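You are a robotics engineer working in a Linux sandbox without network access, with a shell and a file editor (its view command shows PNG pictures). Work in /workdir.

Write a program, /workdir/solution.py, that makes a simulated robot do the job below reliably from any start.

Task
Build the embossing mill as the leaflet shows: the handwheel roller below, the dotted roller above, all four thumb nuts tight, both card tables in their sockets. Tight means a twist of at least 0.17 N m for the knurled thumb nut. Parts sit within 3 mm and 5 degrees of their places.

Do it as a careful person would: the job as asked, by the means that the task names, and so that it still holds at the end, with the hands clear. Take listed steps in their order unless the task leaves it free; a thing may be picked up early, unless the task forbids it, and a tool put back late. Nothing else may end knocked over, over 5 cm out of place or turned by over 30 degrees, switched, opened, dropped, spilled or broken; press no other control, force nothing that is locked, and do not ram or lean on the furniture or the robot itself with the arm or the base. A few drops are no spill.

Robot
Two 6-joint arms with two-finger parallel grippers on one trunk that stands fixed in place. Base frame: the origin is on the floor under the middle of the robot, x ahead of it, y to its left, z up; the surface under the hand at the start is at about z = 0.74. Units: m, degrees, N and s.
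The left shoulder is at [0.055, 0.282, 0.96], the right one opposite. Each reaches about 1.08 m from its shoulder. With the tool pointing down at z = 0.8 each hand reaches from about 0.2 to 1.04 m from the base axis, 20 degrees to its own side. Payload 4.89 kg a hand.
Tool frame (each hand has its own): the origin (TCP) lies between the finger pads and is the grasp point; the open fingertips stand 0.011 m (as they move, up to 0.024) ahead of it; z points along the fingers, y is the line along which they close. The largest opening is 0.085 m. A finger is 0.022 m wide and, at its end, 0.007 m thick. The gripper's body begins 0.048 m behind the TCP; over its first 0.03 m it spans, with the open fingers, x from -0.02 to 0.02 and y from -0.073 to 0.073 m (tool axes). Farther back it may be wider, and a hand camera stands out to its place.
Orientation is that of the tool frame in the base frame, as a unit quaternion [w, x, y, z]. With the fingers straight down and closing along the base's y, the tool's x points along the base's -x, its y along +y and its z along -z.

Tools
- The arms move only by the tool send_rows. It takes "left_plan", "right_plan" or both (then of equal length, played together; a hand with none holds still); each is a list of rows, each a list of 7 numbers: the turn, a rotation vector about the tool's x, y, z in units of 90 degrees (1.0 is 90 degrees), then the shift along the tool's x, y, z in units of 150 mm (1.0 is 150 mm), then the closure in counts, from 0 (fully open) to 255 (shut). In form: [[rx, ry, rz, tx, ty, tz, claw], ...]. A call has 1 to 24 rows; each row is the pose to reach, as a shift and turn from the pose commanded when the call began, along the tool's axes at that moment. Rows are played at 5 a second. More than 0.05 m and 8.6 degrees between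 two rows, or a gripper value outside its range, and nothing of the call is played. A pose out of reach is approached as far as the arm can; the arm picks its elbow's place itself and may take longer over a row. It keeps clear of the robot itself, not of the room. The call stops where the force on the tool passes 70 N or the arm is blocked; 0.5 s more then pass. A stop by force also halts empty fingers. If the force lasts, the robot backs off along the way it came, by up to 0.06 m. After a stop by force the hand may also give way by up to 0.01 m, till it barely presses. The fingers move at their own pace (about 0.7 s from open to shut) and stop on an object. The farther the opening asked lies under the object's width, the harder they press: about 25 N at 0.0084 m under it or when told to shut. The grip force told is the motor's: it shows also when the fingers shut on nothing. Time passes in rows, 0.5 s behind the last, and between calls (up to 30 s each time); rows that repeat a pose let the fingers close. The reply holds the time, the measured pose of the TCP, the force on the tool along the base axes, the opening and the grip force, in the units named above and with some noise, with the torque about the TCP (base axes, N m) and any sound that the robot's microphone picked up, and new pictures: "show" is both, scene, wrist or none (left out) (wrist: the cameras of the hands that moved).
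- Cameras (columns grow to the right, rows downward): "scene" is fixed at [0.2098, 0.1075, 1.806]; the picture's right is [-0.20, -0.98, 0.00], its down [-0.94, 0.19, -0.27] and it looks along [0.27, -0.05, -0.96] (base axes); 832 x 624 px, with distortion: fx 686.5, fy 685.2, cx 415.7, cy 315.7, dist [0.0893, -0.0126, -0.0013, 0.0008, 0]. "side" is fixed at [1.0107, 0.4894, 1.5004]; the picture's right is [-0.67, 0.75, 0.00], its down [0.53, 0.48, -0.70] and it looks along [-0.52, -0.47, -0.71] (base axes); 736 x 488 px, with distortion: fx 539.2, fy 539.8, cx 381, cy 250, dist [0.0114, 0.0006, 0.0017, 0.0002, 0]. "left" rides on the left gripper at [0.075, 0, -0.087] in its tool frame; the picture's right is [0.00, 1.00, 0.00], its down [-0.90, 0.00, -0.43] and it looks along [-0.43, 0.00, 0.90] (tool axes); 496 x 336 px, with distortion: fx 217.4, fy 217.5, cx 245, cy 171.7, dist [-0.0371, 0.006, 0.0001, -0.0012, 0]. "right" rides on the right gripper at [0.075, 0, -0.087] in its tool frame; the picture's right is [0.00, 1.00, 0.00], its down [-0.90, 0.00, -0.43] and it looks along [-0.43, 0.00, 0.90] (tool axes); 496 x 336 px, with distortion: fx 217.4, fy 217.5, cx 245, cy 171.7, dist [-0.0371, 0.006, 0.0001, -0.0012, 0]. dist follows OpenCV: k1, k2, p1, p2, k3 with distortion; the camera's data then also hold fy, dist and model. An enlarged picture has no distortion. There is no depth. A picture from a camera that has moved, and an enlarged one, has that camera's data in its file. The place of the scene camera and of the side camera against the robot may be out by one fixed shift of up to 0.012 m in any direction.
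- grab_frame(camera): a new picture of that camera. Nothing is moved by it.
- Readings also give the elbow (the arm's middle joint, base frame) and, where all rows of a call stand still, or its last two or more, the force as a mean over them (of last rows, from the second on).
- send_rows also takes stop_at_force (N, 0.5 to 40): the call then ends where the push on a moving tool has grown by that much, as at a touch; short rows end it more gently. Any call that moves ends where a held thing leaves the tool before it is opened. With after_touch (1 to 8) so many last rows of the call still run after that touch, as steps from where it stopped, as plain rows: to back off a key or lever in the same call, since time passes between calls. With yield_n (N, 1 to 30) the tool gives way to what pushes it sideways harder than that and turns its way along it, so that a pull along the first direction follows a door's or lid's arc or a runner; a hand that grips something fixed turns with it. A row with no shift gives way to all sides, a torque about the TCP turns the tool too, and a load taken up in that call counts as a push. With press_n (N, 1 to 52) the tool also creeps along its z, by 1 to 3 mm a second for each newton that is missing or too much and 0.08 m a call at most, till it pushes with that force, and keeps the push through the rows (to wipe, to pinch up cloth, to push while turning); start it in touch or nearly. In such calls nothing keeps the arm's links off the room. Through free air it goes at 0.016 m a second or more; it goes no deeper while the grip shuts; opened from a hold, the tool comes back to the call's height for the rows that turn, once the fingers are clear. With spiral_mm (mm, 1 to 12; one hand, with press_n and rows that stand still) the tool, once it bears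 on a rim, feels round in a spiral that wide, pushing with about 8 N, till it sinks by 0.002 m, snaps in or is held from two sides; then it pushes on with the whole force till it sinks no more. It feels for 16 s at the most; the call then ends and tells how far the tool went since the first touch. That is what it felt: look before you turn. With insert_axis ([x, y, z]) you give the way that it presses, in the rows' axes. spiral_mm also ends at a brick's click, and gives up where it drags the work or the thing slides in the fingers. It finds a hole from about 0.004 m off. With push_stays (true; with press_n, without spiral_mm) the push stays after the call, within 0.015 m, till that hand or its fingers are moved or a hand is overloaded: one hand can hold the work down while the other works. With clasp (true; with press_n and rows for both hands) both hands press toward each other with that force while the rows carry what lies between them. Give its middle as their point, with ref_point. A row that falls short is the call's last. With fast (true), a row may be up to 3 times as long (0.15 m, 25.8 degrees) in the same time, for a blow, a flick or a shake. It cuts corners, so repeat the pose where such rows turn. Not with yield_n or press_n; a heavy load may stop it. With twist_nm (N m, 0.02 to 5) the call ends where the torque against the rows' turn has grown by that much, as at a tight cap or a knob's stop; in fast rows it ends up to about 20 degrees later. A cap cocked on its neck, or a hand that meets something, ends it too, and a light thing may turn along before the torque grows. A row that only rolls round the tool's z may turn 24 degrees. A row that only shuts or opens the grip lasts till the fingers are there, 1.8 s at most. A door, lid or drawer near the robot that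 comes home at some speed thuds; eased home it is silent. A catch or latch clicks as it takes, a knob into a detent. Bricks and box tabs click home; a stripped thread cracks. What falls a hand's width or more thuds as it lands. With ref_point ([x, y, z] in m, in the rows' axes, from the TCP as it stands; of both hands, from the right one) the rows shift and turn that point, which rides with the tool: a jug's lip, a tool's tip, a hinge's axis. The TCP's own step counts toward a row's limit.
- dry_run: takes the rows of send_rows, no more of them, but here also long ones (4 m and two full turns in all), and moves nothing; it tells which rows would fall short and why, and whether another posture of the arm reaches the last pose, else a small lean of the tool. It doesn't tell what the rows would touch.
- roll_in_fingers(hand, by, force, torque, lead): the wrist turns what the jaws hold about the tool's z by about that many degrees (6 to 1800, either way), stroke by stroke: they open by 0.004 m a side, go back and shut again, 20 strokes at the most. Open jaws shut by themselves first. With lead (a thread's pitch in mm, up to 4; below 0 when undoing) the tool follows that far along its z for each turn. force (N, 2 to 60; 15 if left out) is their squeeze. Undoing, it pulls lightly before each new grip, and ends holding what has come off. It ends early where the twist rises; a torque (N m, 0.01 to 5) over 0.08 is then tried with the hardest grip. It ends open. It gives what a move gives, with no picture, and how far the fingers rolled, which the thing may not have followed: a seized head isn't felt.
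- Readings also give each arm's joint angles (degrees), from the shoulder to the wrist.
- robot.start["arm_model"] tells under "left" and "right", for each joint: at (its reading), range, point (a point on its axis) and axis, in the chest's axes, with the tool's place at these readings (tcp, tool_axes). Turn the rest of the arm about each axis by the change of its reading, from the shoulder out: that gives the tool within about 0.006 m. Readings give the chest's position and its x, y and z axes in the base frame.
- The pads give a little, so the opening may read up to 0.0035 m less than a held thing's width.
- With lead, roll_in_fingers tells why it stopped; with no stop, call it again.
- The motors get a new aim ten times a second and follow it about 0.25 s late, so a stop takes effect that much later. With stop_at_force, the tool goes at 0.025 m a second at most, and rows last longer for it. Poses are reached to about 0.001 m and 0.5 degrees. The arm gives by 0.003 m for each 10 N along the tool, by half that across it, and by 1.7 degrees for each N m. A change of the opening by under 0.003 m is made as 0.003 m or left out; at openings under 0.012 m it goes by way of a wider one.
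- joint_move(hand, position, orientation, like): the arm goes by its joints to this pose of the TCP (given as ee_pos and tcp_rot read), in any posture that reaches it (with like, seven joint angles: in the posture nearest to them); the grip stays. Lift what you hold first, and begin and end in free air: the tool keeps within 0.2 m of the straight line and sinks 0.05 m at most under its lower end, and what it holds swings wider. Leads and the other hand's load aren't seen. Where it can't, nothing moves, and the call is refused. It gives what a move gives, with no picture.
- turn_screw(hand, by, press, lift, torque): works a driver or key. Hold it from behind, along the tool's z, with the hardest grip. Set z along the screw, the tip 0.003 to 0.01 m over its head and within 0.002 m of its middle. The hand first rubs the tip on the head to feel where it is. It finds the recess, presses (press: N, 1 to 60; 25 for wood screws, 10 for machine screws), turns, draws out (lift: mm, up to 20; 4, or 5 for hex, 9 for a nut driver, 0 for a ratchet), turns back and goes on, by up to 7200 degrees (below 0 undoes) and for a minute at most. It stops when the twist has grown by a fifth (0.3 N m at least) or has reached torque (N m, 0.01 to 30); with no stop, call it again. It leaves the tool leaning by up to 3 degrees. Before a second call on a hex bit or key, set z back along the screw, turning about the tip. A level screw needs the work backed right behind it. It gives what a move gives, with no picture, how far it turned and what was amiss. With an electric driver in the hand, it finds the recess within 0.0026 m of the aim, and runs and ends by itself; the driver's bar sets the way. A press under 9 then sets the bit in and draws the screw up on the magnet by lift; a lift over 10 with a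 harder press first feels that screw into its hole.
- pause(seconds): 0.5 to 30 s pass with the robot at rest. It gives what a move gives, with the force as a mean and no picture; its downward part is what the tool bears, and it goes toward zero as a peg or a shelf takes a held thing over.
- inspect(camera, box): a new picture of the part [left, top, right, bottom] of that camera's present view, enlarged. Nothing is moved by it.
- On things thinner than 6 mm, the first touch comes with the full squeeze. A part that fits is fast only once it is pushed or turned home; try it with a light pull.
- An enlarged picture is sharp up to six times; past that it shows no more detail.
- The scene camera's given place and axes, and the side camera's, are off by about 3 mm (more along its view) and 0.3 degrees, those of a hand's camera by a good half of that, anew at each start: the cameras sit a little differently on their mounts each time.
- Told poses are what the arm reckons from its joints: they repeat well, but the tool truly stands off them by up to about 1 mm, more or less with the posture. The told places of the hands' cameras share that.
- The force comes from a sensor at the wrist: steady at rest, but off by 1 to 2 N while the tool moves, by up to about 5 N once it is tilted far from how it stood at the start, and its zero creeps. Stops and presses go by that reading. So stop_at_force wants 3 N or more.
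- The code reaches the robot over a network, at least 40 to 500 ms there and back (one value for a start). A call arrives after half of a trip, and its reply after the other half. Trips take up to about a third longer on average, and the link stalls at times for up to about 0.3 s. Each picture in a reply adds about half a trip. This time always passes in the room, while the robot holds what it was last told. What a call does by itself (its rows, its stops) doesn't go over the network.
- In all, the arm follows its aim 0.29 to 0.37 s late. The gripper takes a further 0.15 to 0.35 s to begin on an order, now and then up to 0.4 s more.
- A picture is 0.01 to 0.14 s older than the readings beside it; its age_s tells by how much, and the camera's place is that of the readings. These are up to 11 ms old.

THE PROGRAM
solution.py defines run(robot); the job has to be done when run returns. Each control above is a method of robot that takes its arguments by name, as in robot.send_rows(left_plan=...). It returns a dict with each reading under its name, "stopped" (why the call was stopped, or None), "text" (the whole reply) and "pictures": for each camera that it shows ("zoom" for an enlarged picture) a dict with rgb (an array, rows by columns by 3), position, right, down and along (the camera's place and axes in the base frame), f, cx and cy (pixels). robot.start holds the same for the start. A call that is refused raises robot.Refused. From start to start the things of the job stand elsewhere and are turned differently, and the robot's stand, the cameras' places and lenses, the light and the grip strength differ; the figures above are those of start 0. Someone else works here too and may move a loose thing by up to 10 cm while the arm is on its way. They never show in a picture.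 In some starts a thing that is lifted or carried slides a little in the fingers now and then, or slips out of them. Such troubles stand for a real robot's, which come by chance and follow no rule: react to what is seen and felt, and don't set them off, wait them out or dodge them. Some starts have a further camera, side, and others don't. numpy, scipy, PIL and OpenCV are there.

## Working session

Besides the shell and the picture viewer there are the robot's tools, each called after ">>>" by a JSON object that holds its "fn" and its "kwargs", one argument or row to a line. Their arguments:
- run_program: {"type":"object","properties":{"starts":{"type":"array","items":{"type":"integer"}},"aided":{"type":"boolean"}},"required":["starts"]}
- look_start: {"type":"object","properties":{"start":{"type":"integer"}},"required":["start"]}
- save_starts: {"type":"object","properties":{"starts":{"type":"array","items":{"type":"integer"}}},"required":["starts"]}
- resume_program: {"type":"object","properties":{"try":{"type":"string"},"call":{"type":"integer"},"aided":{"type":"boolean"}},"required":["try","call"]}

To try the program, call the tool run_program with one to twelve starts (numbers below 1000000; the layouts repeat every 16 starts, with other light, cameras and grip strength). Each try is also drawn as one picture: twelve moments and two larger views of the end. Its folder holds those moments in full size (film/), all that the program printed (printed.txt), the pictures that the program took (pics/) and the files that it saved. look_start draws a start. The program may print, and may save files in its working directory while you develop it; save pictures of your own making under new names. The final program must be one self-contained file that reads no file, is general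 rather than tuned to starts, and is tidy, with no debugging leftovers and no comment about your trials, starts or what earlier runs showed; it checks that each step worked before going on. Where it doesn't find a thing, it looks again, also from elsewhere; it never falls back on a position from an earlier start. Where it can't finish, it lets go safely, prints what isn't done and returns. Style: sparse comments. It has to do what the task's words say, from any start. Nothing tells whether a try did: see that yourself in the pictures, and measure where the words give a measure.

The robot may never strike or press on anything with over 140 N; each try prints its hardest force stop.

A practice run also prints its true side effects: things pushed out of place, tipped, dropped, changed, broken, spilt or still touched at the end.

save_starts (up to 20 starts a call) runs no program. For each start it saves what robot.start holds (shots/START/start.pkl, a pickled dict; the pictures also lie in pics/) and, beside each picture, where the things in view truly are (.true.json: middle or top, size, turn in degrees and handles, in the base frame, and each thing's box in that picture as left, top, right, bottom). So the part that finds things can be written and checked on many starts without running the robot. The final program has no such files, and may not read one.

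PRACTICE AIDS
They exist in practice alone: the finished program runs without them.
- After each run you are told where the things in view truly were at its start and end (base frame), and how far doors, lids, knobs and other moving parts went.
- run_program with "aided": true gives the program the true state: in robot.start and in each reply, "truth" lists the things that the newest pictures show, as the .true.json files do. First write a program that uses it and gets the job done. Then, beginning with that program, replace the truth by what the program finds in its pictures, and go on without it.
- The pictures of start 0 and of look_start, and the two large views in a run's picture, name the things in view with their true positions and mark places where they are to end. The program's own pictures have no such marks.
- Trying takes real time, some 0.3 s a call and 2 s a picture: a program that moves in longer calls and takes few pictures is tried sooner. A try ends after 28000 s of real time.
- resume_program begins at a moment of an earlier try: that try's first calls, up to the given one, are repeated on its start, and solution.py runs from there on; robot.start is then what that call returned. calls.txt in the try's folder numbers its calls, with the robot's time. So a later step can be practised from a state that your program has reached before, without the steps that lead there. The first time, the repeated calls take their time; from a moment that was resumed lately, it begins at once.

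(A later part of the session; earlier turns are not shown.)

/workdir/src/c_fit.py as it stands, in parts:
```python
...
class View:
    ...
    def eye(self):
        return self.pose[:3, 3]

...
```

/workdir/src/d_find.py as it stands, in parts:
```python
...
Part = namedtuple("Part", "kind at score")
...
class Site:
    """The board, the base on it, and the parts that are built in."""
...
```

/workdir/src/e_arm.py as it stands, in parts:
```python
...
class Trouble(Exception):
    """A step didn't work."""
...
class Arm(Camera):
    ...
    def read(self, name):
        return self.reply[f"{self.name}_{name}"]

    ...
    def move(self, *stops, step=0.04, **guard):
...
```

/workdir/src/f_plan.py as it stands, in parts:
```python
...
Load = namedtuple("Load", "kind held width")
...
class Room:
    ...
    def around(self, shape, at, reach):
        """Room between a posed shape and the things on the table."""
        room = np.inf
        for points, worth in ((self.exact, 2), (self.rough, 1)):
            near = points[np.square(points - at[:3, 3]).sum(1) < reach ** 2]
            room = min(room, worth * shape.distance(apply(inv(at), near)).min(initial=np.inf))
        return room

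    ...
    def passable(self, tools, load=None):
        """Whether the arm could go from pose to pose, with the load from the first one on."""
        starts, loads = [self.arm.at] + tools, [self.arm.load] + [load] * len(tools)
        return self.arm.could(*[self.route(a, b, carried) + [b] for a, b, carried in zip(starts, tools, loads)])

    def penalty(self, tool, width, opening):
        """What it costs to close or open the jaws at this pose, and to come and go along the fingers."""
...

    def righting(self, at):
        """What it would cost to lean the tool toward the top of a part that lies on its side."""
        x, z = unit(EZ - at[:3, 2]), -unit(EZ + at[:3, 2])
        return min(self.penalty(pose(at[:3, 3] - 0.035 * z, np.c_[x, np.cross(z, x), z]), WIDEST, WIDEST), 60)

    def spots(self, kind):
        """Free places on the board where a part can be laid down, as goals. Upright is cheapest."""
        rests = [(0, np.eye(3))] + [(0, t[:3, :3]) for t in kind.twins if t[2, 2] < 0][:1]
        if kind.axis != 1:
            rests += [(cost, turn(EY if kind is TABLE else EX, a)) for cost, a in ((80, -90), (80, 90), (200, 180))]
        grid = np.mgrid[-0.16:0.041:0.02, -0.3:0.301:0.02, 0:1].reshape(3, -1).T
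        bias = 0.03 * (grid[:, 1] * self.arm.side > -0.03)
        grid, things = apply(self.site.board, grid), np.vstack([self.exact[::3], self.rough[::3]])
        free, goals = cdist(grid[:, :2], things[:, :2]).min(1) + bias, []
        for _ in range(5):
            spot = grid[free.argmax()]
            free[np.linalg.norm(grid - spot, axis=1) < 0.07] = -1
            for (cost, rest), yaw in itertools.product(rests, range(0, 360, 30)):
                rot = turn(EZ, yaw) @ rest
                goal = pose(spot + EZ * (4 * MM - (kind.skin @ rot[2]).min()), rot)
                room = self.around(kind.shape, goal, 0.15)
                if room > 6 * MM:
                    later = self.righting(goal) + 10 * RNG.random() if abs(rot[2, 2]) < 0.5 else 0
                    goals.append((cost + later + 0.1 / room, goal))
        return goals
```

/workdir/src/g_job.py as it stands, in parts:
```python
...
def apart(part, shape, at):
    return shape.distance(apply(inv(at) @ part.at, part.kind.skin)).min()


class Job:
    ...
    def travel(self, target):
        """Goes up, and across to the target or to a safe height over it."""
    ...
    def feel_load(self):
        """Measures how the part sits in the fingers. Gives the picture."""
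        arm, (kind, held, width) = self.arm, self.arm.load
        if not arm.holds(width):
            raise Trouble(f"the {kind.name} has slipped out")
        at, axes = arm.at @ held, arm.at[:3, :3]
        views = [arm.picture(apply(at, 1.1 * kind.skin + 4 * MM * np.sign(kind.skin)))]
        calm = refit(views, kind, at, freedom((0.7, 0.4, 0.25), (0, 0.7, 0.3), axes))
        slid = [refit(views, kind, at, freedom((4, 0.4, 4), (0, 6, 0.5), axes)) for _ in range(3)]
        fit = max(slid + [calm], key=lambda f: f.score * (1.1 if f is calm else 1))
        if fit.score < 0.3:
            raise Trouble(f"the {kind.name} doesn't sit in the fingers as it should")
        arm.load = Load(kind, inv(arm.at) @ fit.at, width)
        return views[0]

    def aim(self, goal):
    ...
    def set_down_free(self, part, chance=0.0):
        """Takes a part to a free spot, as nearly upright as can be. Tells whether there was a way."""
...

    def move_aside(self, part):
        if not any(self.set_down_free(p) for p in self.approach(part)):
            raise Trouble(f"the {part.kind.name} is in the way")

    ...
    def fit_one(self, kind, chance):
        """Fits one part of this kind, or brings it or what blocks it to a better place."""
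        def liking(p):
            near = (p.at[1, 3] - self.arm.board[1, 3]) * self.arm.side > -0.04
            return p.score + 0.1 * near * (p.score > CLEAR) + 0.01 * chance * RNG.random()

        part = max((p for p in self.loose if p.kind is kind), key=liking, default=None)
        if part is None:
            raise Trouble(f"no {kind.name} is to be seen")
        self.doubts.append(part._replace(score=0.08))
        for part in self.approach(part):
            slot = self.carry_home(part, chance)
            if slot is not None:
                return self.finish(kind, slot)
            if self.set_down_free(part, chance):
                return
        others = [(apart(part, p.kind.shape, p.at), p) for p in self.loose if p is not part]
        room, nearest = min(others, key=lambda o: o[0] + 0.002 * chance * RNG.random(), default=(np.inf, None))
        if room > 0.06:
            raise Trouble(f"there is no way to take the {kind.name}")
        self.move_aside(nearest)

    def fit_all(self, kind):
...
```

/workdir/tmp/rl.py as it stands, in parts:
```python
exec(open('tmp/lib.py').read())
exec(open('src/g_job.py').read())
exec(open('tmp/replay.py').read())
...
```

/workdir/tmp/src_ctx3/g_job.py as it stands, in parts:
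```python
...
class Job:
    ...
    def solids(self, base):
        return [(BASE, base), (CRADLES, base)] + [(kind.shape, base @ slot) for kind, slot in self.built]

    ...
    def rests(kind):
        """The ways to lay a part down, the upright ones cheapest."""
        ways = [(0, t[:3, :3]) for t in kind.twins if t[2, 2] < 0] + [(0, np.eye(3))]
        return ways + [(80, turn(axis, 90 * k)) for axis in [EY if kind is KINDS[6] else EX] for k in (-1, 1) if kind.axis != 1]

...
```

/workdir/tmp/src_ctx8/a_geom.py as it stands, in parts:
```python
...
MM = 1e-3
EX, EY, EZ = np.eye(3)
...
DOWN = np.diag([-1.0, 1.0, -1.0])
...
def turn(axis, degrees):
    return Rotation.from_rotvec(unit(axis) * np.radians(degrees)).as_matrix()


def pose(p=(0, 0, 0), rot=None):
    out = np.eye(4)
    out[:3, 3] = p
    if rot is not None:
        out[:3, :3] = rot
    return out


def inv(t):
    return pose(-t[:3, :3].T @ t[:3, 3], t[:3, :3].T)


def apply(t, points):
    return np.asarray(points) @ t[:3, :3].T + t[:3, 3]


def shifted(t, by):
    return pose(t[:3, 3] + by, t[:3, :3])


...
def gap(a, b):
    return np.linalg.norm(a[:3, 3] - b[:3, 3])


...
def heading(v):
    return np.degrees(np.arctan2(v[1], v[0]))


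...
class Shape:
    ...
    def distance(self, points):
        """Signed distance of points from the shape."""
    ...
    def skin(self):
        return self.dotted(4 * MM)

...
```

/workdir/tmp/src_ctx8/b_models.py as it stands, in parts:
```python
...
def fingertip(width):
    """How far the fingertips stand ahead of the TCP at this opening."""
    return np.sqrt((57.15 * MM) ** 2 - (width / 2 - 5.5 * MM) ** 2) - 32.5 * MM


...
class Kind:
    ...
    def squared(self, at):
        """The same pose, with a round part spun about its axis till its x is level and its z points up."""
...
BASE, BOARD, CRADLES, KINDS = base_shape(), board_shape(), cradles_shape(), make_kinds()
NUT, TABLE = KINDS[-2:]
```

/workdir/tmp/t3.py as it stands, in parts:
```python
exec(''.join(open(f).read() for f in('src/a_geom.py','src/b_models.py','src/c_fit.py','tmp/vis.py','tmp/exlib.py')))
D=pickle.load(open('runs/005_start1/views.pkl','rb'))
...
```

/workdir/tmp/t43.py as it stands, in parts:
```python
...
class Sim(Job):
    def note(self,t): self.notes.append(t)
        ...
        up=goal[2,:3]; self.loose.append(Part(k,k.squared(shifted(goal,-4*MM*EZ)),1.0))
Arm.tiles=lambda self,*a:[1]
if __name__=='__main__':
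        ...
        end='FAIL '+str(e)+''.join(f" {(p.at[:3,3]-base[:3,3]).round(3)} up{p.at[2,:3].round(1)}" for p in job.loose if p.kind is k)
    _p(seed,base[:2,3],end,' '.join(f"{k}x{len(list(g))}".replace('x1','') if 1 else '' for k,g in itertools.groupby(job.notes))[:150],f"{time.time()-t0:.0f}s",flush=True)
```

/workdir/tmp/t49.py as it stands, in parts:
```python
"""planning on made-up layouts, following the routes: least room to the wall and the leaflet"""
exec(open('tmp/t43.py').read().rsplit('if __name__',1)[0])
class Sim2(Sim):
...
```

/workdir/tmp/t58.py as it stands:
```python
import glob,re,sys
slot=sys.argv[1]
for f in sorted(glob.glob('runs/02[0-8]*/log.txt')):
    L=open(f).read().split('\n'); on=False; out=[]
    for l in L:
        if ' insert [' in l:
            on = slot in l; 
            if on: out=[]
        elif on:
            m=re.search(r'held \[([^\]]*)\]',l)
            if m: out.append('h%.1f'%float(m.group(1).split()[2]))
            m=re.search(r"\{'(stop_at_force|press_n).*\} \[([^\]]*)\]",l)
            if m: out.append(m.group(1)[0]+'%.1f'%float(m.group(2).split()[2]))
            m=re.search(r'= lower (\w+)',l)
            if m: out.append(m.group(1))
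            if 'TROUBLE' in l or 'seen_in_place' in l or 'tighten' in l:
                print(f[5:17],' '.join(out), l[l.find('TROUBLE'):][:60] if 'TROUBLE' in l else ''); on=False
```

```bash
cd /workdir && cp -r src src_v1
cat src/d_find.py | sed -n 1,140p; grep -h "slipped\|held thing" runs/029*/printed.txt runs/030*/printed.txt | sort | uniq -c; cat tmp/ex_mix.py
```

```text
# ---------------------------------------------------------------- finding parts

Part = namedtuple("Part", "kind at score")
SURE, CLEAR = 0.37, 0.44
LEDGES = (0.018, 0.038, 0.058, 0.08)
SPOKES = np.array([turn(EZ, a) @ EX for a in range(0, 360, 2)])
BOARD_GRID = np.mgrid[-220:101:7, -375:376:7, 0:1].reshape(3, -1).T * MM


class Site:
    """The board, the base on it, and the parts that are built in."""

    def __init__(self, board, drift=np.eye(4), built=()):
        self.board, self.base, self.floor = board, board @ drift, board[2, 3]
        self.solids = [(BASE, self.base), (CRADLES, board)] + [(kind.shape, self.base @ slot) for kind, slot in built]

    def covers(self, parts=()):
        return [(shape, at, 0.5 * MM) for shape, at in self.solids + [(p.kind.shape, p.at) for p in parts]]

    def over_ground(self, points):
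        """How high the points stand over the table top, the board and its cradles."""
        local = apply(inv(self.board), points)
        return local[:, 2] - CRADLES.height(local, BOARD.height(local, -9 * MM))

    def distances(self, points, others):
        """How far the points are from the ground, from each solid and from each of the other parts."""
        return [self.over_ground(points)] + [s.distance(apply(inv(at), points)) for s, at, _ in self.covers(others)]

    def possible(self, part, others=()):
        """Whether a part can lie like this: on the table, short of the leaflet, and not inside anything."""
        x, y, _ = apply(inv(self.board), part.at[:3, 3])
        depths = self.distances(apply(part.at, 0.75 * part.kind.skin[::5]), others)
        return x > -0.27 and (x < 0.15 or abs(y) > 0.27) and all((d < -1.5 * MM).mean() < 0.1 for d in depths)

    def bears(self, part, others):
        """Whether anything is near enough to a part to hold it up."""
        return np.min(self.distances(apply(part.at, part.kind.skin), others)) < 5 * MM


def overhead(views, lo, hi, scale):
    """Joins views taken from one place into one that looks straight down, and tells which pixels they fill."""
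    eye, size = views[0].eye, np.ceil((hi - lo)[:2] * scale).astype(int)
    level = np.array([[1 / scale, 0, lo[0]], [0, -1 / scale, hi[1]], [0, 0, lo[2]], [0, 0, 1]])
    total = np.full((size[1], size[0], 4), 1e-6, np.float32)
    for view in views:
        u, v = (np.minimum(np.arange(n), np.arange(n)[::-1]) for n in view.size)
        share = np.clip(np.minimum.outer(v, u), 1e-2, 80)[..., None] ** 2
        blurred = cv2.GaussianBlur(np.float32(view.rgb), (0, 0), max(0.4 * view.f / (eye[2] - lo[2]) / scale, 0.3))
        lens = np.array([[view.f, 0, view.centre[0]], [0, view.f, view.centre[1]], [0, 0, 1]])
        warp = lens @ inv(view.pose)[:3] @ level
        total += cv2.warpPerspective(np.float32(np.dstack([blurred * share, share])), warp, size,
                                     flags=cv2.INTER_LINEAR | cv2.WARP_INVERSE_MAP, borderMode=cv2.BORDER_REPLICATE)
    camera = dict(position=eye, right=EX, down=-EY, along=-EZ, f=(eye[2] - lo[2]) * scale,
                  cx=(eye[0] - lo[0]) * scale + 0.5, cy=(hi[1] - eye[1]) * scale + 0.5)
    rgb = np.dstack([cv2.convertScaleAbs(total[..., k] / total[..., 3]) for k in range(3)])
    return View(dict(camera, rgb=rgb)), total[..., 3] > 4


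def note_tints(view, board, usual=(0, 0, 0)):
    """Notes the light's tint across a view, as the grey board shows it nearby."""
    pixels = view.project(apply(board, BOARD_GRID[BASE.distance(BOARD_GRID) > 0.012]))
    shown = view.sample(pixels[None])[0] - (-0.02, 0, 0.01)
    tints = shown - shown[:, 1:2]
    grey = view.holds(pixels) & (np.hypot(tints[:, 0], 0.7 * tints[:, 2]) < 0.21)
    cells = (np.argwhere(np.ones((8, 8))) + 0.5) / 8 * view.size
    nearby = tints[grey][np.argsort(cdist(cells, pixels[grey]))[:, :500]]
    view.tints = np.float32([np.median([*some, *[usual] * 15], axis=0) for some in nearby]).reshape(8, 8, 3)


def likeness(log, colour):
    """How well pixels, given as logarithms, agree with a colour."""
    red, green, blue = np.moveaxis(log, -1, 0)
    tint = np.hypot(red - green - colour.red_over_green, green - blue - colour.green_over_blue) / colour.tolerance
    shade = (green - np.clip(green, colour.darkest, colour.brightest)) / 0.2
    return np.exp(-0.5 * (tint ** 4 + shade ** 2))


def coloured(view, pixels, colour):
    """The likeness at these places of a view, with or without the light's tint."""
    log, cell = view.sample(pixels), np.clip(8 * pixels / view.size, 0, 7).astype(int)
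    return np.maximum(likeness(log, colour), likeness(log - view.tints[cell[..., 0], cell[..., 1]], colour))


def colour_match(views, kind, at):
    pixels = [v.project(apply(at, kind.skin))[None] for v in views]
    shown = np.concatenate([coloured(v, p, kind.colour)[v.holds(p)] for v, p in zip(views, pixels)])
    return min(shown.sum() / (0.55 * max(len(shown), 1)), 1.0)


class Finder:
    """Slides the outlines of the parts over an overhead view, their middles from lo to hi."""
    SCALE, CELL, RIM = 2000, 3, 80

    def __init__(self, views, site, lo, hi):
        self.site, rim = site, self.RIM * self.CELL / self.SCALE
        self.top, self.filled = overhead(views, lo - (rim, rim, 0), hi + rim, self.SCALE)
        note_tints(self.top, site.board)
        self.cells, self.busy = (slice(None, None, self.CELL),) * 2, np.zeros(self.filled.shape, np.float32)
        maps = np.array([self.contrast(*steps) for steps in self.slopes()])
        self.maps = maps - 0.4 * maps.mean(0)
        self.busy = cv2.dilate(np.clip(self.busy / 0.3 - 0.2, 0, 1), np.ones((3, 3)))

    def slopes(self):
        """For eight directions: how steeply the colour changes along each, and across it."""
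        def slope(a):
            kernel = np.outer((1, 2, 1), (-1, 0, 1)) / 4
            kernel = kernel * np.cos(a) + kernel.T * np.sin(a)
            return np.sqrt(sum(cv2.filter2D(self.top.log[..., k], -1, kernel) ** 2 for k in range(3))) * self.filled

        return ((slope(a), slope(a + np.pi / 2)) for a in np.arange(8) * np.pi / 8)

    def contrast(self, step, other):
        np.maximum(self.busy, step, out=self.busy)
        step -= np.maximum(1.3 * other, cv2.morphologyEx(step, cv2.MORPH_OPEN, np.ones((7, 7)))) + 0.015
        step[step < 0] = 0
        return cv2.GaussianBlur(cv2.dilate(step / (step + 0.05), np.ones((5, 5))), (0, 0), 1.5)[self.cells].copy()

    def silhouette(self, shape, at):
        mask, pixels = np.zeros(self.filled.shape, np.uint8), self.top.project(apply(at, shape.skin))
        mask[tuple(np.rint(pixels[self.top.holds(pixels)]).astype(int).T[::-1])] = 1
        return cv2.dilate(mask, cv2.getStructuringElement(cv2.MORPH_ELLIPSE, (11, 11)))

    def erase(self, shape, at, edges=True):
        """Takes a known thing out of the clutter, and out of the edges."""
        left = 1 - self.silhouette(shape, at)
        self.busy *= left
        if edges:
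            self.maps *= left[self.cells]

    def spot(self, pixel, z):
        ray = self.top.pose[:3, :3] @ np.r_[(pixel - self.top.centre) / self.top.f, 1]
        return self.top.eye + ray * (z - self.top.eye[2]) / ray[2]

    def slide(self, kind, rot, lift, corner, size, colour):
        """The score of one stance at each cell of a tile."""
        middle = (corner + size / 2) * self.CELL
        at = pose(self.spot(middle, self.site.floor + lift - (kind.skin @ rot[2]).min()), rot)
        outline = Outline(self.top, kind.shape, at, clip=False)
      1 stopped in row 1 (right hand): the held thing left the tool; the commanded pose is now the measured one; trying again
      1 stopped in row 3 (left hand): the held thing left the tool; the commanded pose is now the measured one; trying again
      4 stopped in row 4 (left hand): the held thing left the tool; the commanded pose is now the measured one; trying again
      1 stopped in row 4 (right hand): the held thing left the tool; the commanded pose is now the measured one; trying again
      5 stopped in row 5 (left hand): the held thing left the tool; the commanded pose is now the measured one; trying again
      5 stopped in row 5 (right hand): the held thing left the tool; the commanded pose is now the measured one; trying again
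      2 stopped in row 6 (right hand): the held thing left the tool; the commanded pose is now the measured one; trying again
      1 stopped in row 8 (left hand): the held thing left the tool; the commanded pose is now the measured one; trying again


import os, re
SETS = [('table_flip', 'nut_side'), ('nut_flip', 'cap_side'), ('nut_side', 'nut_side', 'lower_side'), ('cap_side', 'dotted_off', 'wheel_off'),
        ('nut_flip', 'lower_under'), ('table_side', 'table_side', 'spacer_side'), ('lower_side', 'cap_flip'), ('nut_under', 'nut_flip')]
NAMES = dict(lower=0, wheel=1, spacer=2, dotted=3, cap=4, nut=5, table=6)


def put(job, part, how, rng):
    kind = part.kind
    for part in job.approach(part):
        if how == 'under':
            goals = [(0, job.site.base @ pose((x, -0.103 - np.abs(kind.skin[:, 1]).max(), 0.004 - kind.skin[:, 2].min()), turn(EZ, a)))
                     for x in (0.004,) for a in (range(0, 360, 15) if kind is NUT else (0, 180))]
        else:
            want = dict(side=lambda z: abs(z) < 0.5, flip=lambda z: z < -0.9, off=lambda z: True)[how]
            goals = [(40 * rng.random() * (how != 'side') + (c if how == 'side' else 0), g) for c, g in job.room().spots(kind) if want(g[2, 2])]
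        plan = job.room(part).plan(kind, part.at, goals, kind.grasps) if goals else None
        if plan:
            job.pick(part, plan)
            job.travel(plan.goal @ inv(job.arm.load.held))
            job.feel_load()
            job.lay_down(plan.goal)
            return job.loose[-1]
    raise Trouble('no way')


_fit_all = Job.fit_all


def mixed(job, kind):
    if kind is KINDS[0]:
        m = re.search(r'start(\d+)', os.getcwd())
        n = int(m.group(1)) if m else int(abs(job.scene.wide.eye[0]) * 1e4)
        rng, used = np.random.default_rng(n), []
        for what in SETS[n % 8]:
            name, how = what.split('_')
            try:
                parts = [p for p in job.sure(KINDS[NAMES[name]]) if p.at[2, 2] > 0.95 and all(gap(p.at, u.at) > 0.03 for u in used)]
                part = parts[rng.integers(len(parts))]
                for step in ('side', 'flip') if how == 'flip' else (how,):
                    part = put(job, part, step, rng)
                used.append(part)
                print('mixed', what, show(part.at))
            except (Trouble, ValueError) as why:
                print('not mixed', what, why)
                job.clear_hand()
                job.survey()
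        log('MIXED')
        job.loose, job.doubts, job.cleared = [], [], []
        job.survey()
    _fit_all(job, kind)


Job.fit_all = mixed
```

```bash
cd /workdir && cat > tmp/t60.py <<'E'
"""planning only: one part lying against the base or a cradle. t60.py KIND FROM TO"""
import sys
argv=sys.argv; __name__='x'; exec(open('tmp/t43.py').read())
def against(seed,kind):
    g=np.random.default_rng(seed); base=pose((g.choice([.482,.532,.582,.632,.682]),g.choice([-.01,.04,.04,.09]),.749))
    built=[(k,s) for k in KINDS[:KINDS.index(kind)] for s in k.slots]; sl=list(kind.slots); sl.pop(g.integers(len(sl))); built+=[(kind,s) for s in sl]
    site=Site(base,np.eye(4),built)
    rest=kind.rests[g.integers(len(kind.rests))] if g.random()<.5 else np.eye(3)
    if kind is KINDS[1]: rest=turn(EX,-3.4)
    d=[(-1,0,0),(-1,0,0),(0,1,0),(0,-1,0),(1,0,0)][g.integers(5 if kind.axis!=1 else 4)]; d=np.array(d,float); side=np.cross(EZ,d)
    yaw=g.uniform(0,360) if g.random()<.3 else (90*g.integers(4) if kind.axis!=1 else heading(d)+180*g.integers(2))+g.normal(0,2)
    r=turn(EZ,yaw)@rest; off=g.uniform(-.06,.06); want=g.uniform(.0003,.004)
    for dist in np.arange(.05,.3,.0005):
        at=pose(base[:3,3]+d*dist+side*off-EZ*(kind.skin@r[2]).min(),r)
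        if min(apart(Part(kind,at,1),*s) for s in site.solids)>want: return base,built,Part(kind,kind.squared(at),.6)
_p=print; kind=KINDS[int(argv[1])]; res=[]
for seed in range(int(argv[2]),int(argv[3])):
    base,built,part=against(seed,kind); job=Sim(R); job.notes=[]; job.loose=[part]; job.built=built; t0=time.time()
    for a in job.arms: a.board=base
    job.search=lambda k,t:(job.note('T'),setattr(job,'doubts',[]),job.notes.count('T')>3 and 1/0)
    print=lambda *a:None
    try: job.fit_all(kind); end='ok'
    except (Trouble,ZeroDivisionError) as e: end='FAIL'
    res.append(end=='ok')
    if end!='ok' or len(argv)>4: _p(seed,base[:2,3],end,((part.at[:3,3]-base[:3,3])*1e3).round(),'up',part.at[2,:3].round(1),'h%.0f'%heading(part.at[:3,1]),' '.join(job.notes)[:80],f"{time.time()-t0:.0f}s",flush=True)
_p(kind.name,sum(res),'of',len(res))
E
export OMP_NUM_THREADS=1; (timeout 560 python3 tmp/t60.py 3 0 24 > tmp/o3.txt 2>&1; timeout 200 python3 tmp/t60.py 1 0 20 >> tmp/o3.txt 2>&1 ) & (for k in 0 2 4; do timeout 280 python3 tmp/t60.py $k 0 24; done > tmp/o0.txt 2>&1) & sleep 420; cat tmp/o3.txt tmp/o0.txt | cut -c1-160 | head -70
```

```text
1 [0.582 0.04 ] FAIL [-83.   9.  13.] up [0. 0. 1.] h-88 T T T T 92s
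3 [ 0.682 -0.01 ] FAIL [-80.   8.  13.] up [0. 0. 1.] h89 T T T T 93s
7 [0.682 0.04 ] FAIL [-45. 108.  13.] up [0. 0. 1.] h-162 T T T T 82s
8 [0.632 0.04 ] FAIL [-84.  13.  13.] up [0. 0. 1.] h-95 T T T T 90s
```

```bash
cd /workdir && cat tmp/o3.txt tmp/o0.txt | cut -c1-160; python3 - <<'E'
import re
def sub(f,a,b):
    s=open(f).read(); assert s.count(a)==1,(f,a,s.count(a)); open(f,'w').write(s.replace(a,b))
sub('src/g_job.py','''        arm.load = Load(kind, inv(arm.at) @ fit.at, width)
        return views[0]
''','''        # A roller's height shows poorly from along its length, and it can only have sunk in the fingers.
        risen = max(fit.at[2, 3] - at[2, 3], 0) if kind in ROLLERS else 0
        arm.load = Load(kind, inv(arm.at) @ shifted(fit.at, -EZ * risen), width)
        return views[0]
''')
sub('src/b_models.py','NUT, TABLE = KINDS[-2:]','ROLLERS, NUT, TABLE = [kind for kind in KINDS if kind.axis == 1], *KINDS[-2:]')
sub('src/f_plan.py','''        """Free places on the board where a part can be laid down, as goals. Upright is cheapest."""
        rests = [(0, np.eye(3))] + [(0, t[:3, :3]) for t in kind.twins if t[2, 2] < 0][:1]
        if kind.axis != 1:
            rests += [(cost, turn(EY if kind is TABLE else EX, a)) for cost, a in ((80, -90), (80, 90), (200, 180))]
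''','''        """Free places where a part can be laid down, as goals. Upright, or in a cradle, is cheapest."""
        rests, goals = [(0, np.eye(3))] + [(0, t[:3, :3]) for t in kind.twins if t[2, 2] < 0][:1], []
        if kind in ROLLERS:
            for y, yaw in itertools.product((-0.115, 0.115), (0, 180)):
                goal = self.site.board @ pose((-0.145, y, 0.03), turn(EZ, yaw))
                if kind.shape.distance(apply(inv(goal), self.rough)).min(initial=np.inf) > 6 * MM:
                    goals.append((-20, goal))
        else:
            rests += [(cost, turn(EY if kind is TABLE else EX, a)) for cost, a in ((80, -90), (80, 90), (200, 180))]
''')
sub('src/f_plan.py','free, goals = cdist(grid[:, :2], things[:, :2]).min(1) + bias, []','free = cdist(grid[:, :2], things[:, :2]).min(1) + bias')
sub('src/f_plan.py','''    def righting(self, at):''','''    def rolling(self, part, width, way):
        """Where the fingertips begin, and the direction, to roll a roller so far into the open; or None."""
        def room(across):
            return self.around(part.kind.shape, shifted(part.at, across * way), 0.15)

        def cost(tool):
            ends = sum(self.penalty(shifted(tool, away * far), width, width) for far in (0, 2 * way))
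            return ends + 200 * gap(tool, part.at)

        away = max(part.at[:3, 0], -part.at[:3, 0], key=room)
        tools = [shifted(part.at @ pose((0, y * MM, 13 * MM + fingertip(width)), turn(EZ, yaw) @ DOWN), -away * way / 3)
                 for y in (0, -20, 20, -40, 40) for yaw in (0, 180)]
        tool = min(tools, key=cost)
        helps = room(away) > room(0 * away) + 4 * MM
        return (tool, away) if helps and cost(tool) < np.inf and self.passable([tool]) else None

    def righting(self, at):''')
sub('src/g_job.py','''    def move_aside(self, part):''','''    def roll_free(self, part, width=0.016, way=0.013):
        """Rolls a roller away from what it lies against. Tells whether there was a way."""
        arm, found = self.arm, part.kind in ROLLERS and self.room(part).rolling(part, width, way)
        if found:
            tool, away = found
            arm.opening = width
            self.travel(tool)
            arm.move(shifted(tool, EZ * 8 * MM), step=0.02)
            if not arm.move(shifted(tool, -EZ * 6 * MM), step=MM, stop_at_force=3):
                raise Trouble(f"the {part.kind.name} has moved")
            arm.move(shifted(arm.at, away * 2 * way), step=2 * MM, press_n=5)
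            arm.move(shifted(arm.at, EZ * 0.02), step=2 * MM)
            self.loose = [p._replace(at=shifted(p.at, away * way)) if p is part else p for p in self.loose]
        return bool(found)

    def move_aside(self, part):''')
sub('src/g_job.py','''            if self.set_down_free(part, chance):
                return
''','''            if self.set_down_free(part, chance) or self.roll_free(part):
                return
''')
s=open('tmp/t43.py').read()
s=s.replace("Arm.tiles=lambda","""def _roll(self,part,width=0.016,way=0.013):
    f=part.kind in ROLLERS and self.room(part).rolling(part,width,way)
    if f: self.note('roll'); self.loose=[p._replace(at=shifted(p.at,f[1]*way)) if p is part else p for p in self.loose]
    return bool(f)
Sim.roll_free=_roll
Arm.tiles=lambda""")
open('tmp/t43.py','w').write(s)
E
grep -n "axis == 1\|axis != 1" src/*.py; pgrep -af t60
```

```text
1 [0.582 0.04 ] FAIL [-83.   9.  13.] up [0. 0. 1.] h-88 T T T T 92s
3 [ 0.682 -0.01 ] FAIL [-80.   8.  13.] up [0. 0. 1.] h89 T T T T 93s
7 [0.682 0.04 ] FAIL [-45. 108.  13.] up [0. 0. 1.] h-162 T T T T 82s
8 [0.632 0.04 ] FAIL [-84.  13.  13.] up [0. 0. 1.] h-95 T T T T 90s
9 [0.582 0.09 ] FAIL [-83. -50.  13.] up [-0.  0.  1.] h92 T T T T 88s
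src/b_models.py:144:            return [turn(EX, a) for a in (range(-30, 31, 10) if self.axis == 1 else range(0, 181, 20))]
src/b_models.py:154:        y = axis if self.axis == 1 else np.cross(axis, x)
src/b_models.py:206:ROLLERS, NUT, TABLE = [kind for kind in KINDS if kind.axis == 1], *KINDS[-2:]
src/d_find.py:233:            finder.erase(CRADLES, site.board, edges=kind.axis != 1)
src/d_find.py:321:    if kind.axis != 1 and between(best.at[2, :3], face) < 6:
6113 timeout 560 python3 tmp/t60.py 3 0 24
6118 timeout 280 python3 tmp/t60.py 2 0 24
```

```bash
cd /workdir && pkill -f t60.py; sleep 1; pkill -f t60.py; sleep 1; pkill -f t60.py; python3 - <<'E'
s=open('tmp/t60.py').read()
a=s[s.index("    for dist in np.arange"):s.index("_p=print")]
s=s.replace(a,"""    dist=.05
    while True:
        at=pose(base[:3,3]+d*dist+side*off-EZ*(kind.skin@r[2]).min(),r); m=apart(Part(kind,at,1),*site.solids[0])
        if m>want: m=min(apart(Part(kind,at,1),*s) for s in site.solids)
        if m>want: return base,built,Part(kind,kind.squared(at),.6)
        dist+=max(want-m,.0005)
""").replace("job.notes.count('T')>3","job.notes.count('T')>1")
open('tmp/t60.py','w').write(s)
E
export OMP_NUM_THREADS=1; (timeout 280 python3 tmp/t60.py 3 0 16 v > tmp/o3.txt 2>&1; timeout 200 python3 tmp/t60.py 1 0 14 v >> tmp/o3.txt 2>&1 ) & (for k in 0 2 4; do timeout 160 python3 tmp/t60.py $k 0 24 v; done > tmp/o0.txt 2>&1) ; wait; cat tmp/o3.txt tmp/o0.txt | cut -c1-160 | head -110
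```

```text
0 [0.682 0.04 ] ok [-222.  -50.   13.] up [0. 0. 1.] h23  1s
1 [0.582 0.04 ] ok [-82.   9.  13.] up [0. 0. 1.] h-88 roll 32s
2 [0.682 0.04 ] ok [-118.  -27.   13.] up [0. 0. 1.] h-54  3s
3 [ 0.682 -0.01 ] ok [-80.   8.  13.] up [0. 0. 1.] h89 roll 27s
4 [0.632 0.09 ] ok [ -15. -159.   13.] up [0. 0. 1.] h-51  1s
5 [0.632 0.09 ] ok [-98.  14.  13.] up [-0.  0.  1.] h109  2s
6 [0.582 0.04 ] ok [  16. -129.   13.] up [0. 0. 1.] h-3  4s
7 [0.682 0.04 ] ok [-45. 108.  13.] up [0. 0. 1.] h-162 roll 26s
8 [0.632 0.04 ] ok [-84.  13.  13.] up [0. 0. 1.] h-95 roll 15s
9 [0.582 0.09 ] ok [-83. -50.  13.] up [-0.  0.  1.] h92 roll 22s
10 [0.632 0.09 ] ok [ -44. -173.   13.] up [0. 0. 1.] h-85  1s
11 [ 0.482 -0.01 ] ok [-51. 142.  13.] up [-0.  0.  1.] h143  1s
12 [0.632 0.04 ] ok [-216.   32.   13.] up [0. 0. 1.] h-144  1s
13 [0.682 0.09 ] ok [-100.  -54.   13.] up [-0.  0.  1.] h118  2s
14 [0.482 0.09 ] ok [-81.  -6.  13.] up [0. 0. 1.] h89 roll 28s
15 [0.682 0.04 ] ok [-180.   42.   13.] up [0. 0. 1.] h-64  2s
dotted roller 16 of 16
0 [0.682 0.04 ] ok [-222.  -50.   17.] up [ 0.  -0.1  1. ] h23  1s
1 [0.582 0.04 ] ok [-82.   9.  17.] up [ 0.  -0.1  1. ] h-88 roll 17s
2 [0.682 0.04 ] ok [-118.  -27.   17.] up [ 0.  -0.1  1. ] h-54  3s
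3 [ 0.682 -0.01 ] ok [-80.   8.  17.] up [ 0.  -0.1  1. ] h89 roll 20s
4 [0.632 0.09 ] ok [ -15. -189.   17.] up [ 0.  -0.1  1. ] h-51  2s
5 [0.632 0.09 ] ok [-192.   14.   17.] up [-0.  -0.1  1. ] h109  2s
6 [0.582 0.04 ] ok [  16. -106.   17.] up [ 0.  -0.1  1. ] h-3 roll 19s
7 [0.682 0.04 ] ok [-45. 108.  17.] up [ 0.  -0.1  1. ] h-162  9s
8 [0.632 0.04 ] ok [-84.  13.  17.] up [ 0.  -0.1  1. ] h-95 roll 18s
9 [0.582 0.09 ] ok [-82. -50.  17.] up [-0.  -0.1  1. ] h92 roll 20s
10 [0.632 0.09 ] ok [ -44. -206.   17.] up [ 0.  -0.1  1. ] h-85  2s
11 [ 0.482 -0.01 ] ok [-51. 174.  17.] up [-0.  -0.1  1. ] h143  2s
12 [0.632 0.04 ] ok [-216.   32.   17.] up [ 0.  -0.1  1. ] h-144  2s
13 [0.682 0.09 ] ok [-99. -54.  17.] up [-0.  -0.1  1. ] h118  4s
handwheel roller 14 of 14
0 [0.682 0.04 ] ok [-107.  -13.   10.] up [0. 1. 0.] h91 lay:lower lay:lower 15s
1 [0.582 0.04 ] ok [76. 39. 10.] up [ 0.  0. -1.] h-179 lay:lower lay:lower 17s
2 [0.682 0.04 ] ok [-161.  -27.   10.] up [0. 0. 1.] h-54  15s
3 [ 0.682 -0.01 ] ok [-104.    3.   10.] up [0. 0. 1.] h90  13s
4 [0.632 0.09 ] ok [ 15. 123.  10.] up [0. 0. 1.] h-51  19s
5 [0.632 0.09 ] ok [106. -14.  10.] up [0. 0. 1.] h109  15s
6 [0.582 0.04 ] ok [  21. -129.   10.] up [0. 1. 0.] h180 lay:lower 5s
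7 [0.682 0.04 ] ok [86. 45. 10.] up [0. 0. 1.] h-162  18s
8 [0.632 0.04 ] ok [  -7. -129.   10.] up [ 0.  0. -1.] h180 lay:lower lay:lower 9s
9 [0.582 0.09 ] ok [-204.  -43.   10.] up [0. 0. 1.] h-91  4s
10 [0.632 0.09 ] ok [-203.   44.   10.] up [0. 0. 1.] h-85  7s
11 [ 0.482 -0.01 ] ok [-51. 123.  10.] up [0. 0. 1.] h143  4s
12 [0.632 0.04 ] ok [-105.  -20.   10.] up [ 0.  0. -1.] h-92 lay:lower lay:lower 11s
0 [0.682 0.04 ] ok [-106.  -13.   13.] up [0. 0. 1.] h91  16s
1 [0.582 0.04 ] ok [76. 39. 39.] up [-1.  0.  0.] h1  12s
2 [0.682 0.04 ] ok [-161.  -27.   13.] up [0. 0. 1.] h-54  1s
3 [ 0.682 -0.01 ] ok [-104.    3.   13.] up [0. 0. 1.] h90  9s
4 [0.632 0.09 ] ok [ 15. 124.  13.] up [0. 0. 1.] h-51  5s
5 [0.632 0.09 ] ok [106. -14.  13.] up [0. 0. 1.] h109  17s
6 [0.582 0.04 ] ok [  21. -153.   10.] up [0. 1. 0.] h180 lay:space 6s
7 [0.682 0.04 ] ok [86. 45. 13.] up [0. 0. 1.] h-162  11s
8 [0.632 0.04 ] ok [  -7. -128.   39.] up [-1.  0.  0.] h-0  16s
9 [0.582 0.09 ] ok [-204.  -43.   13.] up [0. 0. 1.] h-91  3s
10 [0.632 0.09 ] ok [-203.   44.   13.] up [0. 0. 1.] h-85  3s
11 [ 0.482 -0.01 ] ok [-51. 123.  13.] up [0. 0. 1.] h143  7s
12 [0.632 0.04 ] ok [-79. -20.  39.] up [-1.  0.  0.] h88  20s
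13 [0.682 0.09 ] ok [106.  54.  13.] up [0. 0. 1.] h118  18s
14 [0.482 0.09 ] ok [-79. -31.  13.] up [0. 0. 1.] h-178  9s
0 [0.682 0.04 ] ok [-107.  -13.   10.] up [0. 1. 0.] h91 lay:beari lay:beari 14s
1 [0.582 0.04 ] ok [76. 39.  8.] up [ 0.  0. -1.] h-179 lay:beari lay:beari 15s
2 [0.682 0.04 ] ok [-161.  -27.    8.] up [0. 0. 1.] h-54  2s
3 [ 0.682 -0.01 ] ok [-104.    3.    8.] up [0. 0. 1.] h90  14s
4 [0.632 0.09 ] ok [ 15. 123.   8.] up [0. 0. 1.] h-51  8s
5 [0.632 0.09 ] ok [106. -14.   8.] up [0. 0. 1.] h109  21s
6 [0.582 0.04 ] ok [  21. -153.   10.] up [0. 1. 0.] h180 lay:beari 7s
7 [0.682 0.04 ] ok [86. 45.  8.] up [0. 0. 1.] h-162  11s
8 [0.632 0.04 ] ok [  -7. -154.    8.] up [ 0.  0. -1.] h180 lay:beari lay:beari 10s
9 [0.582 0.09 ] ok [-204.  -43.    8.] up [0. 0. 1.] h-91  6s
10 [0.632 0.09 ] ok [-203.   44.    8.] up [0. 0. 1.] h-85  5s
11 [ 0.482 -0.01 ] ok [-51. 123.   8.] up [0. 0. 1.] h143  8s
12 [0.632 0.04 ] ok [-105.  -20.    8.] up [ 0.  0. -1.] h-92 lay:beari lay:beari 15s
13 [0.682 0.09 ] ok [106.  54.   8.] up [0. 0. 1.] h118  20s
```

```bash
cd /workdir && cat tmp/ex_tight.py; ls shots | tr '\n' ' ' | cut -c1-600; cat > tmp/t61.py <<'E'
E
export OMP_NUM_THREADS=1; (timeout 250 python3 tmp/t60.py 5 0 30 v > tmp/o5.txt 2>&1 ) & (timeout 250 python3 tmp/t60.py 6 0 30 v > tmp/o6.txt 2>&1) ; wait; cat tmp/o5.txt tmp/o6.txt | cut -c1-130 | head -70
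```

```text
def _run(robot):
    now, st = robot.start, {'stopped': None, 'clock': 0.0, 'left_ee_pos': [0.6792, 0.2067, 1.0038], 'left_tcp_rot': [-0.001, 0.0, 1.0, 0.0], 'left_force': [0.0, 0.0, 0.0], 'left_ft_torque': [0.0, 0.0, 0.0], 'left_width': 0.0851, 'left_finger_force': 0.1, 'left_joint angles': [7.2, 22.7, 0.0, 83.0, 105.6, 90.0, 7.2], 'left_elbow': [0.2221, 0.3931, 1.3522], 'right_ee_pos': [0.6167, -0.4079, 1.0973], 'right_tcp_rot': [-0.001, 0.0, 1.0, 0.0], 'right_force': [0.0, 0.0, 0.0], 'right_ft_torque': [0.0, 0.0, 0.0], 'right_width': 0.0851, 'right_finger_force': 0.1, 'right_joint angles': [-12.7, 6.9, 0.0, 89.3, 96.1, 90.0, -12.7], 'right_elbow': [0.111, -0.4239, 1.3819], 'chest position': [0.0, 0.0, 0.96], 'chest axes': [[1.0, 0.0, 0.0], [0.0, 1.0, 0.0], [0.0, 0.0, 1.0]], 'pictures': {'scene': {'position': [0.2286, -0.2298, 1.7816], 'right': [0.4594, -0.8882, 0.0], 'down': [-0.8343, -0.4315, -0.3432], 'along': [0.3048, 0.1576, -0.9393], 'f': 685.8, 'cx': 415.7, 'cy': 315.7, 'fy': 684.5, 'dist': [0.0893, -0.0126, -0.0013, 0.0008, 0.0], 'model': 'radial', 'age_s': 0.099}, 'right': {'position': [0.5421, -0.4074, 1.1848], 'right': [-0.0006, 1.0, 0.0004], 'down': [0.9038, 0.0004, 0.4278], 'along': [0.4278, 0.0006, -0.9038], 'f': 217.4, 'cx': 245.0, 'cy': 171.7, 'fy': 217.5, 'dist': [-0.0371, 0.006, 0.0001, -0.0012, 0.0], 'model': 'radial', 'age_s': 0.122}, 'left': {'position': [0.6041, 0.2065, 1.0919], 'right': [0.0003, 1.0, 0.0002], 'down': [0.9037, -0.0004, 0.4281], 'along': [0.4281, 0.0001, -0.9037], 'f': 217.4, 'cx': 245.0, 'cy': 171.7, 'fy': 217.5, 'dist': [-0.0371, 0.006, 0.0001, -0.0012, 0.0], 'model': 'radial', 'age_s': 0.119}, 'side': {'position': [0.1246, 0.702, 1.412], 'right': [-0.825, -0.5651, 0.0], 'down': [-0.3469, 0.5065, -0.7894], 'along': [0.4461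, -0.6512, -0.6139], 'f': 626.5, 'cx': 381.0, 'cy': 250.0, 'fy': 627.2, 'dist': [0.0114, 0.0006, 0.0017, 0.0002, 0.0], 'model': 'radial', 'age_s': 0.106}}, 'arm_model': {'left': {'at': [7.19, 22.71, 0.0, 82.98, 105.61, 89.98, 7.18], 'range': [[-170.0, 170.0], [-95.0, 112.0], [0.0, 0.0], [2.0, 164.0], [-66.0, 273.0], [-170.0, 170.0], [-175.0, 175.0]], 'point': [[0.06, 0.42, 0.0], [0.0427, 0.2831, 0.0], [0.0427, 0.2831, 0.0], [0.2219, 0.3925, 0.392], [0.5964, 0.3453, 0.286], [0.5805, 0.2193, 0.286], [0.6795, 0.2067, 0.1859]], 'axis': [[0.0, 0.0, -1.0], [0.1252, 0.9921, 0.0], [0.0, 0.0, 0.0], [0.1252, 0.9921, 0.0], [-0.1252, -0.9921, 0.0], [0.9921, -0.1252, -0.0014], [0.0015, 0.0002, 1.0]], 'slides': [False, False, False, False, False, False, False], 'tcp': [0.6793, 0.2067, 0.0438], 'tool_axes': [[-1.0, 0.0002, 0.0015], [0.0002, 1.0, -0.0002], [-0.0015, -0.0002, -1.0]]}, 'right': {'at': [-12.67, 6.92, 0.0, 89.3, 96.14, 90.03, -12.72], 'range': [[-170.0, 170.0], [-95.0, 112.0], [0.0, 0.0], [2.0, 164.0], [-66.0, 273.0], [-170.0, 170.0], [-175.0, 175.0]], 'point': [[0.06, -0.42, 0.0], [0.0903, -0.2854, 0.0], [0.0903, -0.2854, 0.0], [0.1115, -0.4244, 0.4219], [0.4917, -0.5099, 0.3794], [0.5195, -0.386, 0.3794], [0.6169, -0.408, 0.2793]], 'axis': [[0.0, 0.0, 1.0], [0.2194, 0.9756, 0.0], [0.0, 0.0, 0.0], [0.2194, 0.9756, 0.0], [-0.2194, -0.9756, 0.0], [-0.9756, 0.2194, 0.0014], [-0.0015, -0.0002, -1.0]], 'slides': [False, False, False, False, False, False, False], 'tcp': [0.6167, -0.408, 0.1373], 'tool_axes': [[-1.0, -0.0008, 0.0015], [-0.0008, 1.0, -0.0002], [-0.0015, -0.0002, -1.0]]}}}
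    for k, s in {'scene': (624, 832, 3), 'right': (336, 496, 3), 'left': (336, 496, 3), 'side': (488, 736, 3)}.items(): st['pictures'][k]['rgb'] = np.zeros(s, np.uint8)
    robot.start = st
    job = Job(robot)
    for a, (b, m) in zip(job.arms, [[[[0.9999965797682077, -0.002132787673585788, 0.0015138258240099184, 0.5808046823577628], [0.0021333606602663307, 0.9999976533231966, -0.0003769885854062361, 0.04022857117812974], [-0.0015130182349419354, 0.00038021683247732927, 0.9999987831047499, 0.7487051557092634], [0.0, 0.0, 0.0, 1.0]], [[0.9999985956833091, 0.0012585246314360322, -0.001106682954415585, 0.002518488530684122], [-0.0012568180900044755, 0.9999980222782412, 0.001541378570858719, 0.0007712947020150506], [0.0011086206286023642, -0.0015399855071180667, 0.9999981997008495, -0.0023336406471375715], [0.0, 0.0, 0.0, 1.0]]], [[[0.9999999069793607, 0.00020143686749409667, 0.0003813980315410619, 0.5814383473298143], [-0.0002016411413974282, 0.9999998362207897, 0.0005356297642460866, 0.04054455313820163], [-0.0003812900734941471, -0.0005357066199558707, 0.999999783818125, 0.7475962767030696], [0.0, 0.0, 0.0, 1.0]], [[0.9999985348999127, 0.0015330221501312297, 0.0007616043053019375, 0.0013398406595496054], [-0.001535437314295337, 0.9999937625956092, 0.0031807549625546615, -6.54054583608982e-05], [-0.0007567233870558499, -0.0031819196980995904, 0.9999946513640717, -0.0023828780813666263], [0.0, 0.0, 0.0, 1.0]]]]): a.board, a.mount, a.reply = np.array(b), np.array(m), now
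    job.arm = job.arms[1]; job.built = [(k, s) for k in KINDS[:5] for s in k.slots]
    slot = NUT.slots[3]
    job.arm.opening = release(NUT.grasps[0].width)
    job.tighten(slot); job.travel(job.arm.at); job.seen_in_place(NUT, slot)
    job.tighten(slot)
0 1 10 1000 11 12 13 14 15 16 17 18 2 200 201 202 203 204 205 206 207 208 209 210 211 212 213 214 215 216 217 218 219 29 3 300 301 302 303 304 305 306 307 308 309 310 311 312 313 314 315 316 317 318 319 320 321 322 323 324 325 326 327 328 329 330 331 332 333 334 335 336 337 338 339 340 341 342 343 344 345 346 347 348 349 350 351 352 353 354 355 356 357 358 359 360 361 362 363 364 365 366 367 368 369 370 371 372 373 374 375 376 377 378 379 4 5 54321 6 7 8 9 
0 [0.682 0.04 ] ok [-96. -13.  38.] up [0.  0.7 0.7] h91  8s
1 [0.582 0.04 ] ok [123.  39.  23.] up [-0.  0. -1.] h1 lay:card  lay:card  lay:card  18s
2 [0.682 0.04 ] ok [-92. -27.  23.] up [0. 0. 1.] h-54  5s
3 [ 0.682 -0.01 ] ok [-78.   3.  23.] up [0. 0. 1.] h90  4s
4 [0.632 0.09 ] ok [ 15. 143.  23.] up [0. 0. 1.] h-51  5s
5 [0.632 0.09 ] ok [112. -14.  23.] up [0. 0. 1.] h109  6s
6 [0.582 0.04 ] ok [  21. -139.   38.] up [0.  0.7 0.7] h180  5s
7 [0.682 0.04 ] ok [97. 45. 23.] up [0. 0. 1.] h-162  13s
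8 [0.632 0.04 ] ok [  -7. -140.   23.] up [-0.  0. -1.] h-0 lay:card  5s
9 [0.582 0.09 ] ok [-97. -43.  23.] up [0. 0. 1.] h-91  5s
10 [0.632 0.09 ] ok [-91.  44.  23.] up [0. 0. 1.] h-85  4s
11 [ 0.482 -0.01 ] ok [-51. 135.  23.] up [0. 0. 1.] h143  5s
12 [0.632 0.04 ] ok [-93. -20.  23.] up [-0.  0. -1.] h88 lay:card  lay:card  13s
13 [0.682 0.09 ] ok [92. 54. 23.] up [0. 0. 1.] h118  6s
14 [0.482 0.09 ] ok [-221.  -31.   23.] up [0. 0. 1.] h-178  4s
15 [0.682 0.04 ] ok [-93. -26.  25.] up [-1.  0.  0.] h89 lay:card  lay:card  15s
16 [0.582 0.04 ] ok [-45. 117.  56.] up [0. 1. 0.] h179 lay:card  lay:card  lay:card  lay:card  27s
17 [0.632 0.09 ] ok [-87. -13.  23.] up [0. 0. 1.] h90  3s
18 [0.682 0.04 ] ok [-101.  -17.   21.] up [-0.9  0.   0.4] h92  3s
19 [0.582 0.04 ] ok [94. 34. 23.] up [-0.  0. -1.] h87 lay:card  8s
20 [0.682 0.04 ] ok [-94.  48.  56.] up [0. 1. 0.] h-91 lay:card  11s
21 [0.532 0.09 ] ok [  58. -160.   23.] up [0. 0. 1.] h-43  6s
22 [0.632 0.04 ] ok [-90. -42.  30.] up [0.  0.2 1. ] h-93  4s
23 [0.482 0.04 ] ok [ -36. -145.   21.] up [-0.9  0.   0.4] h86  2s
24 [0.532 0.04 ] ok [-45. 108.  23.] up [0. 0. 1.] h180  3s
25 [ 0.582 -0.01 ] ok [-59. 127.  23.] up [0. 0. 1.] h160  3s
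26 [0.682 0.04 ] ok [-93. -16.  30.] up [0.  0.2 1. ] h-91  8s
27 [0.482 0.04 ] ok [ 59. 107.  38.] up [0.  0.7 0.7] h180 lay:card  11s
28 [0.632 0.09 ] ok [112. -20.  23.] up [0. 0. 1.] h108  7s
29 [ 0.682 -0.01 ] ok [ 58. 113.  23.] up [0. 0. 1.] h137  4s
card table 30 of 30
```

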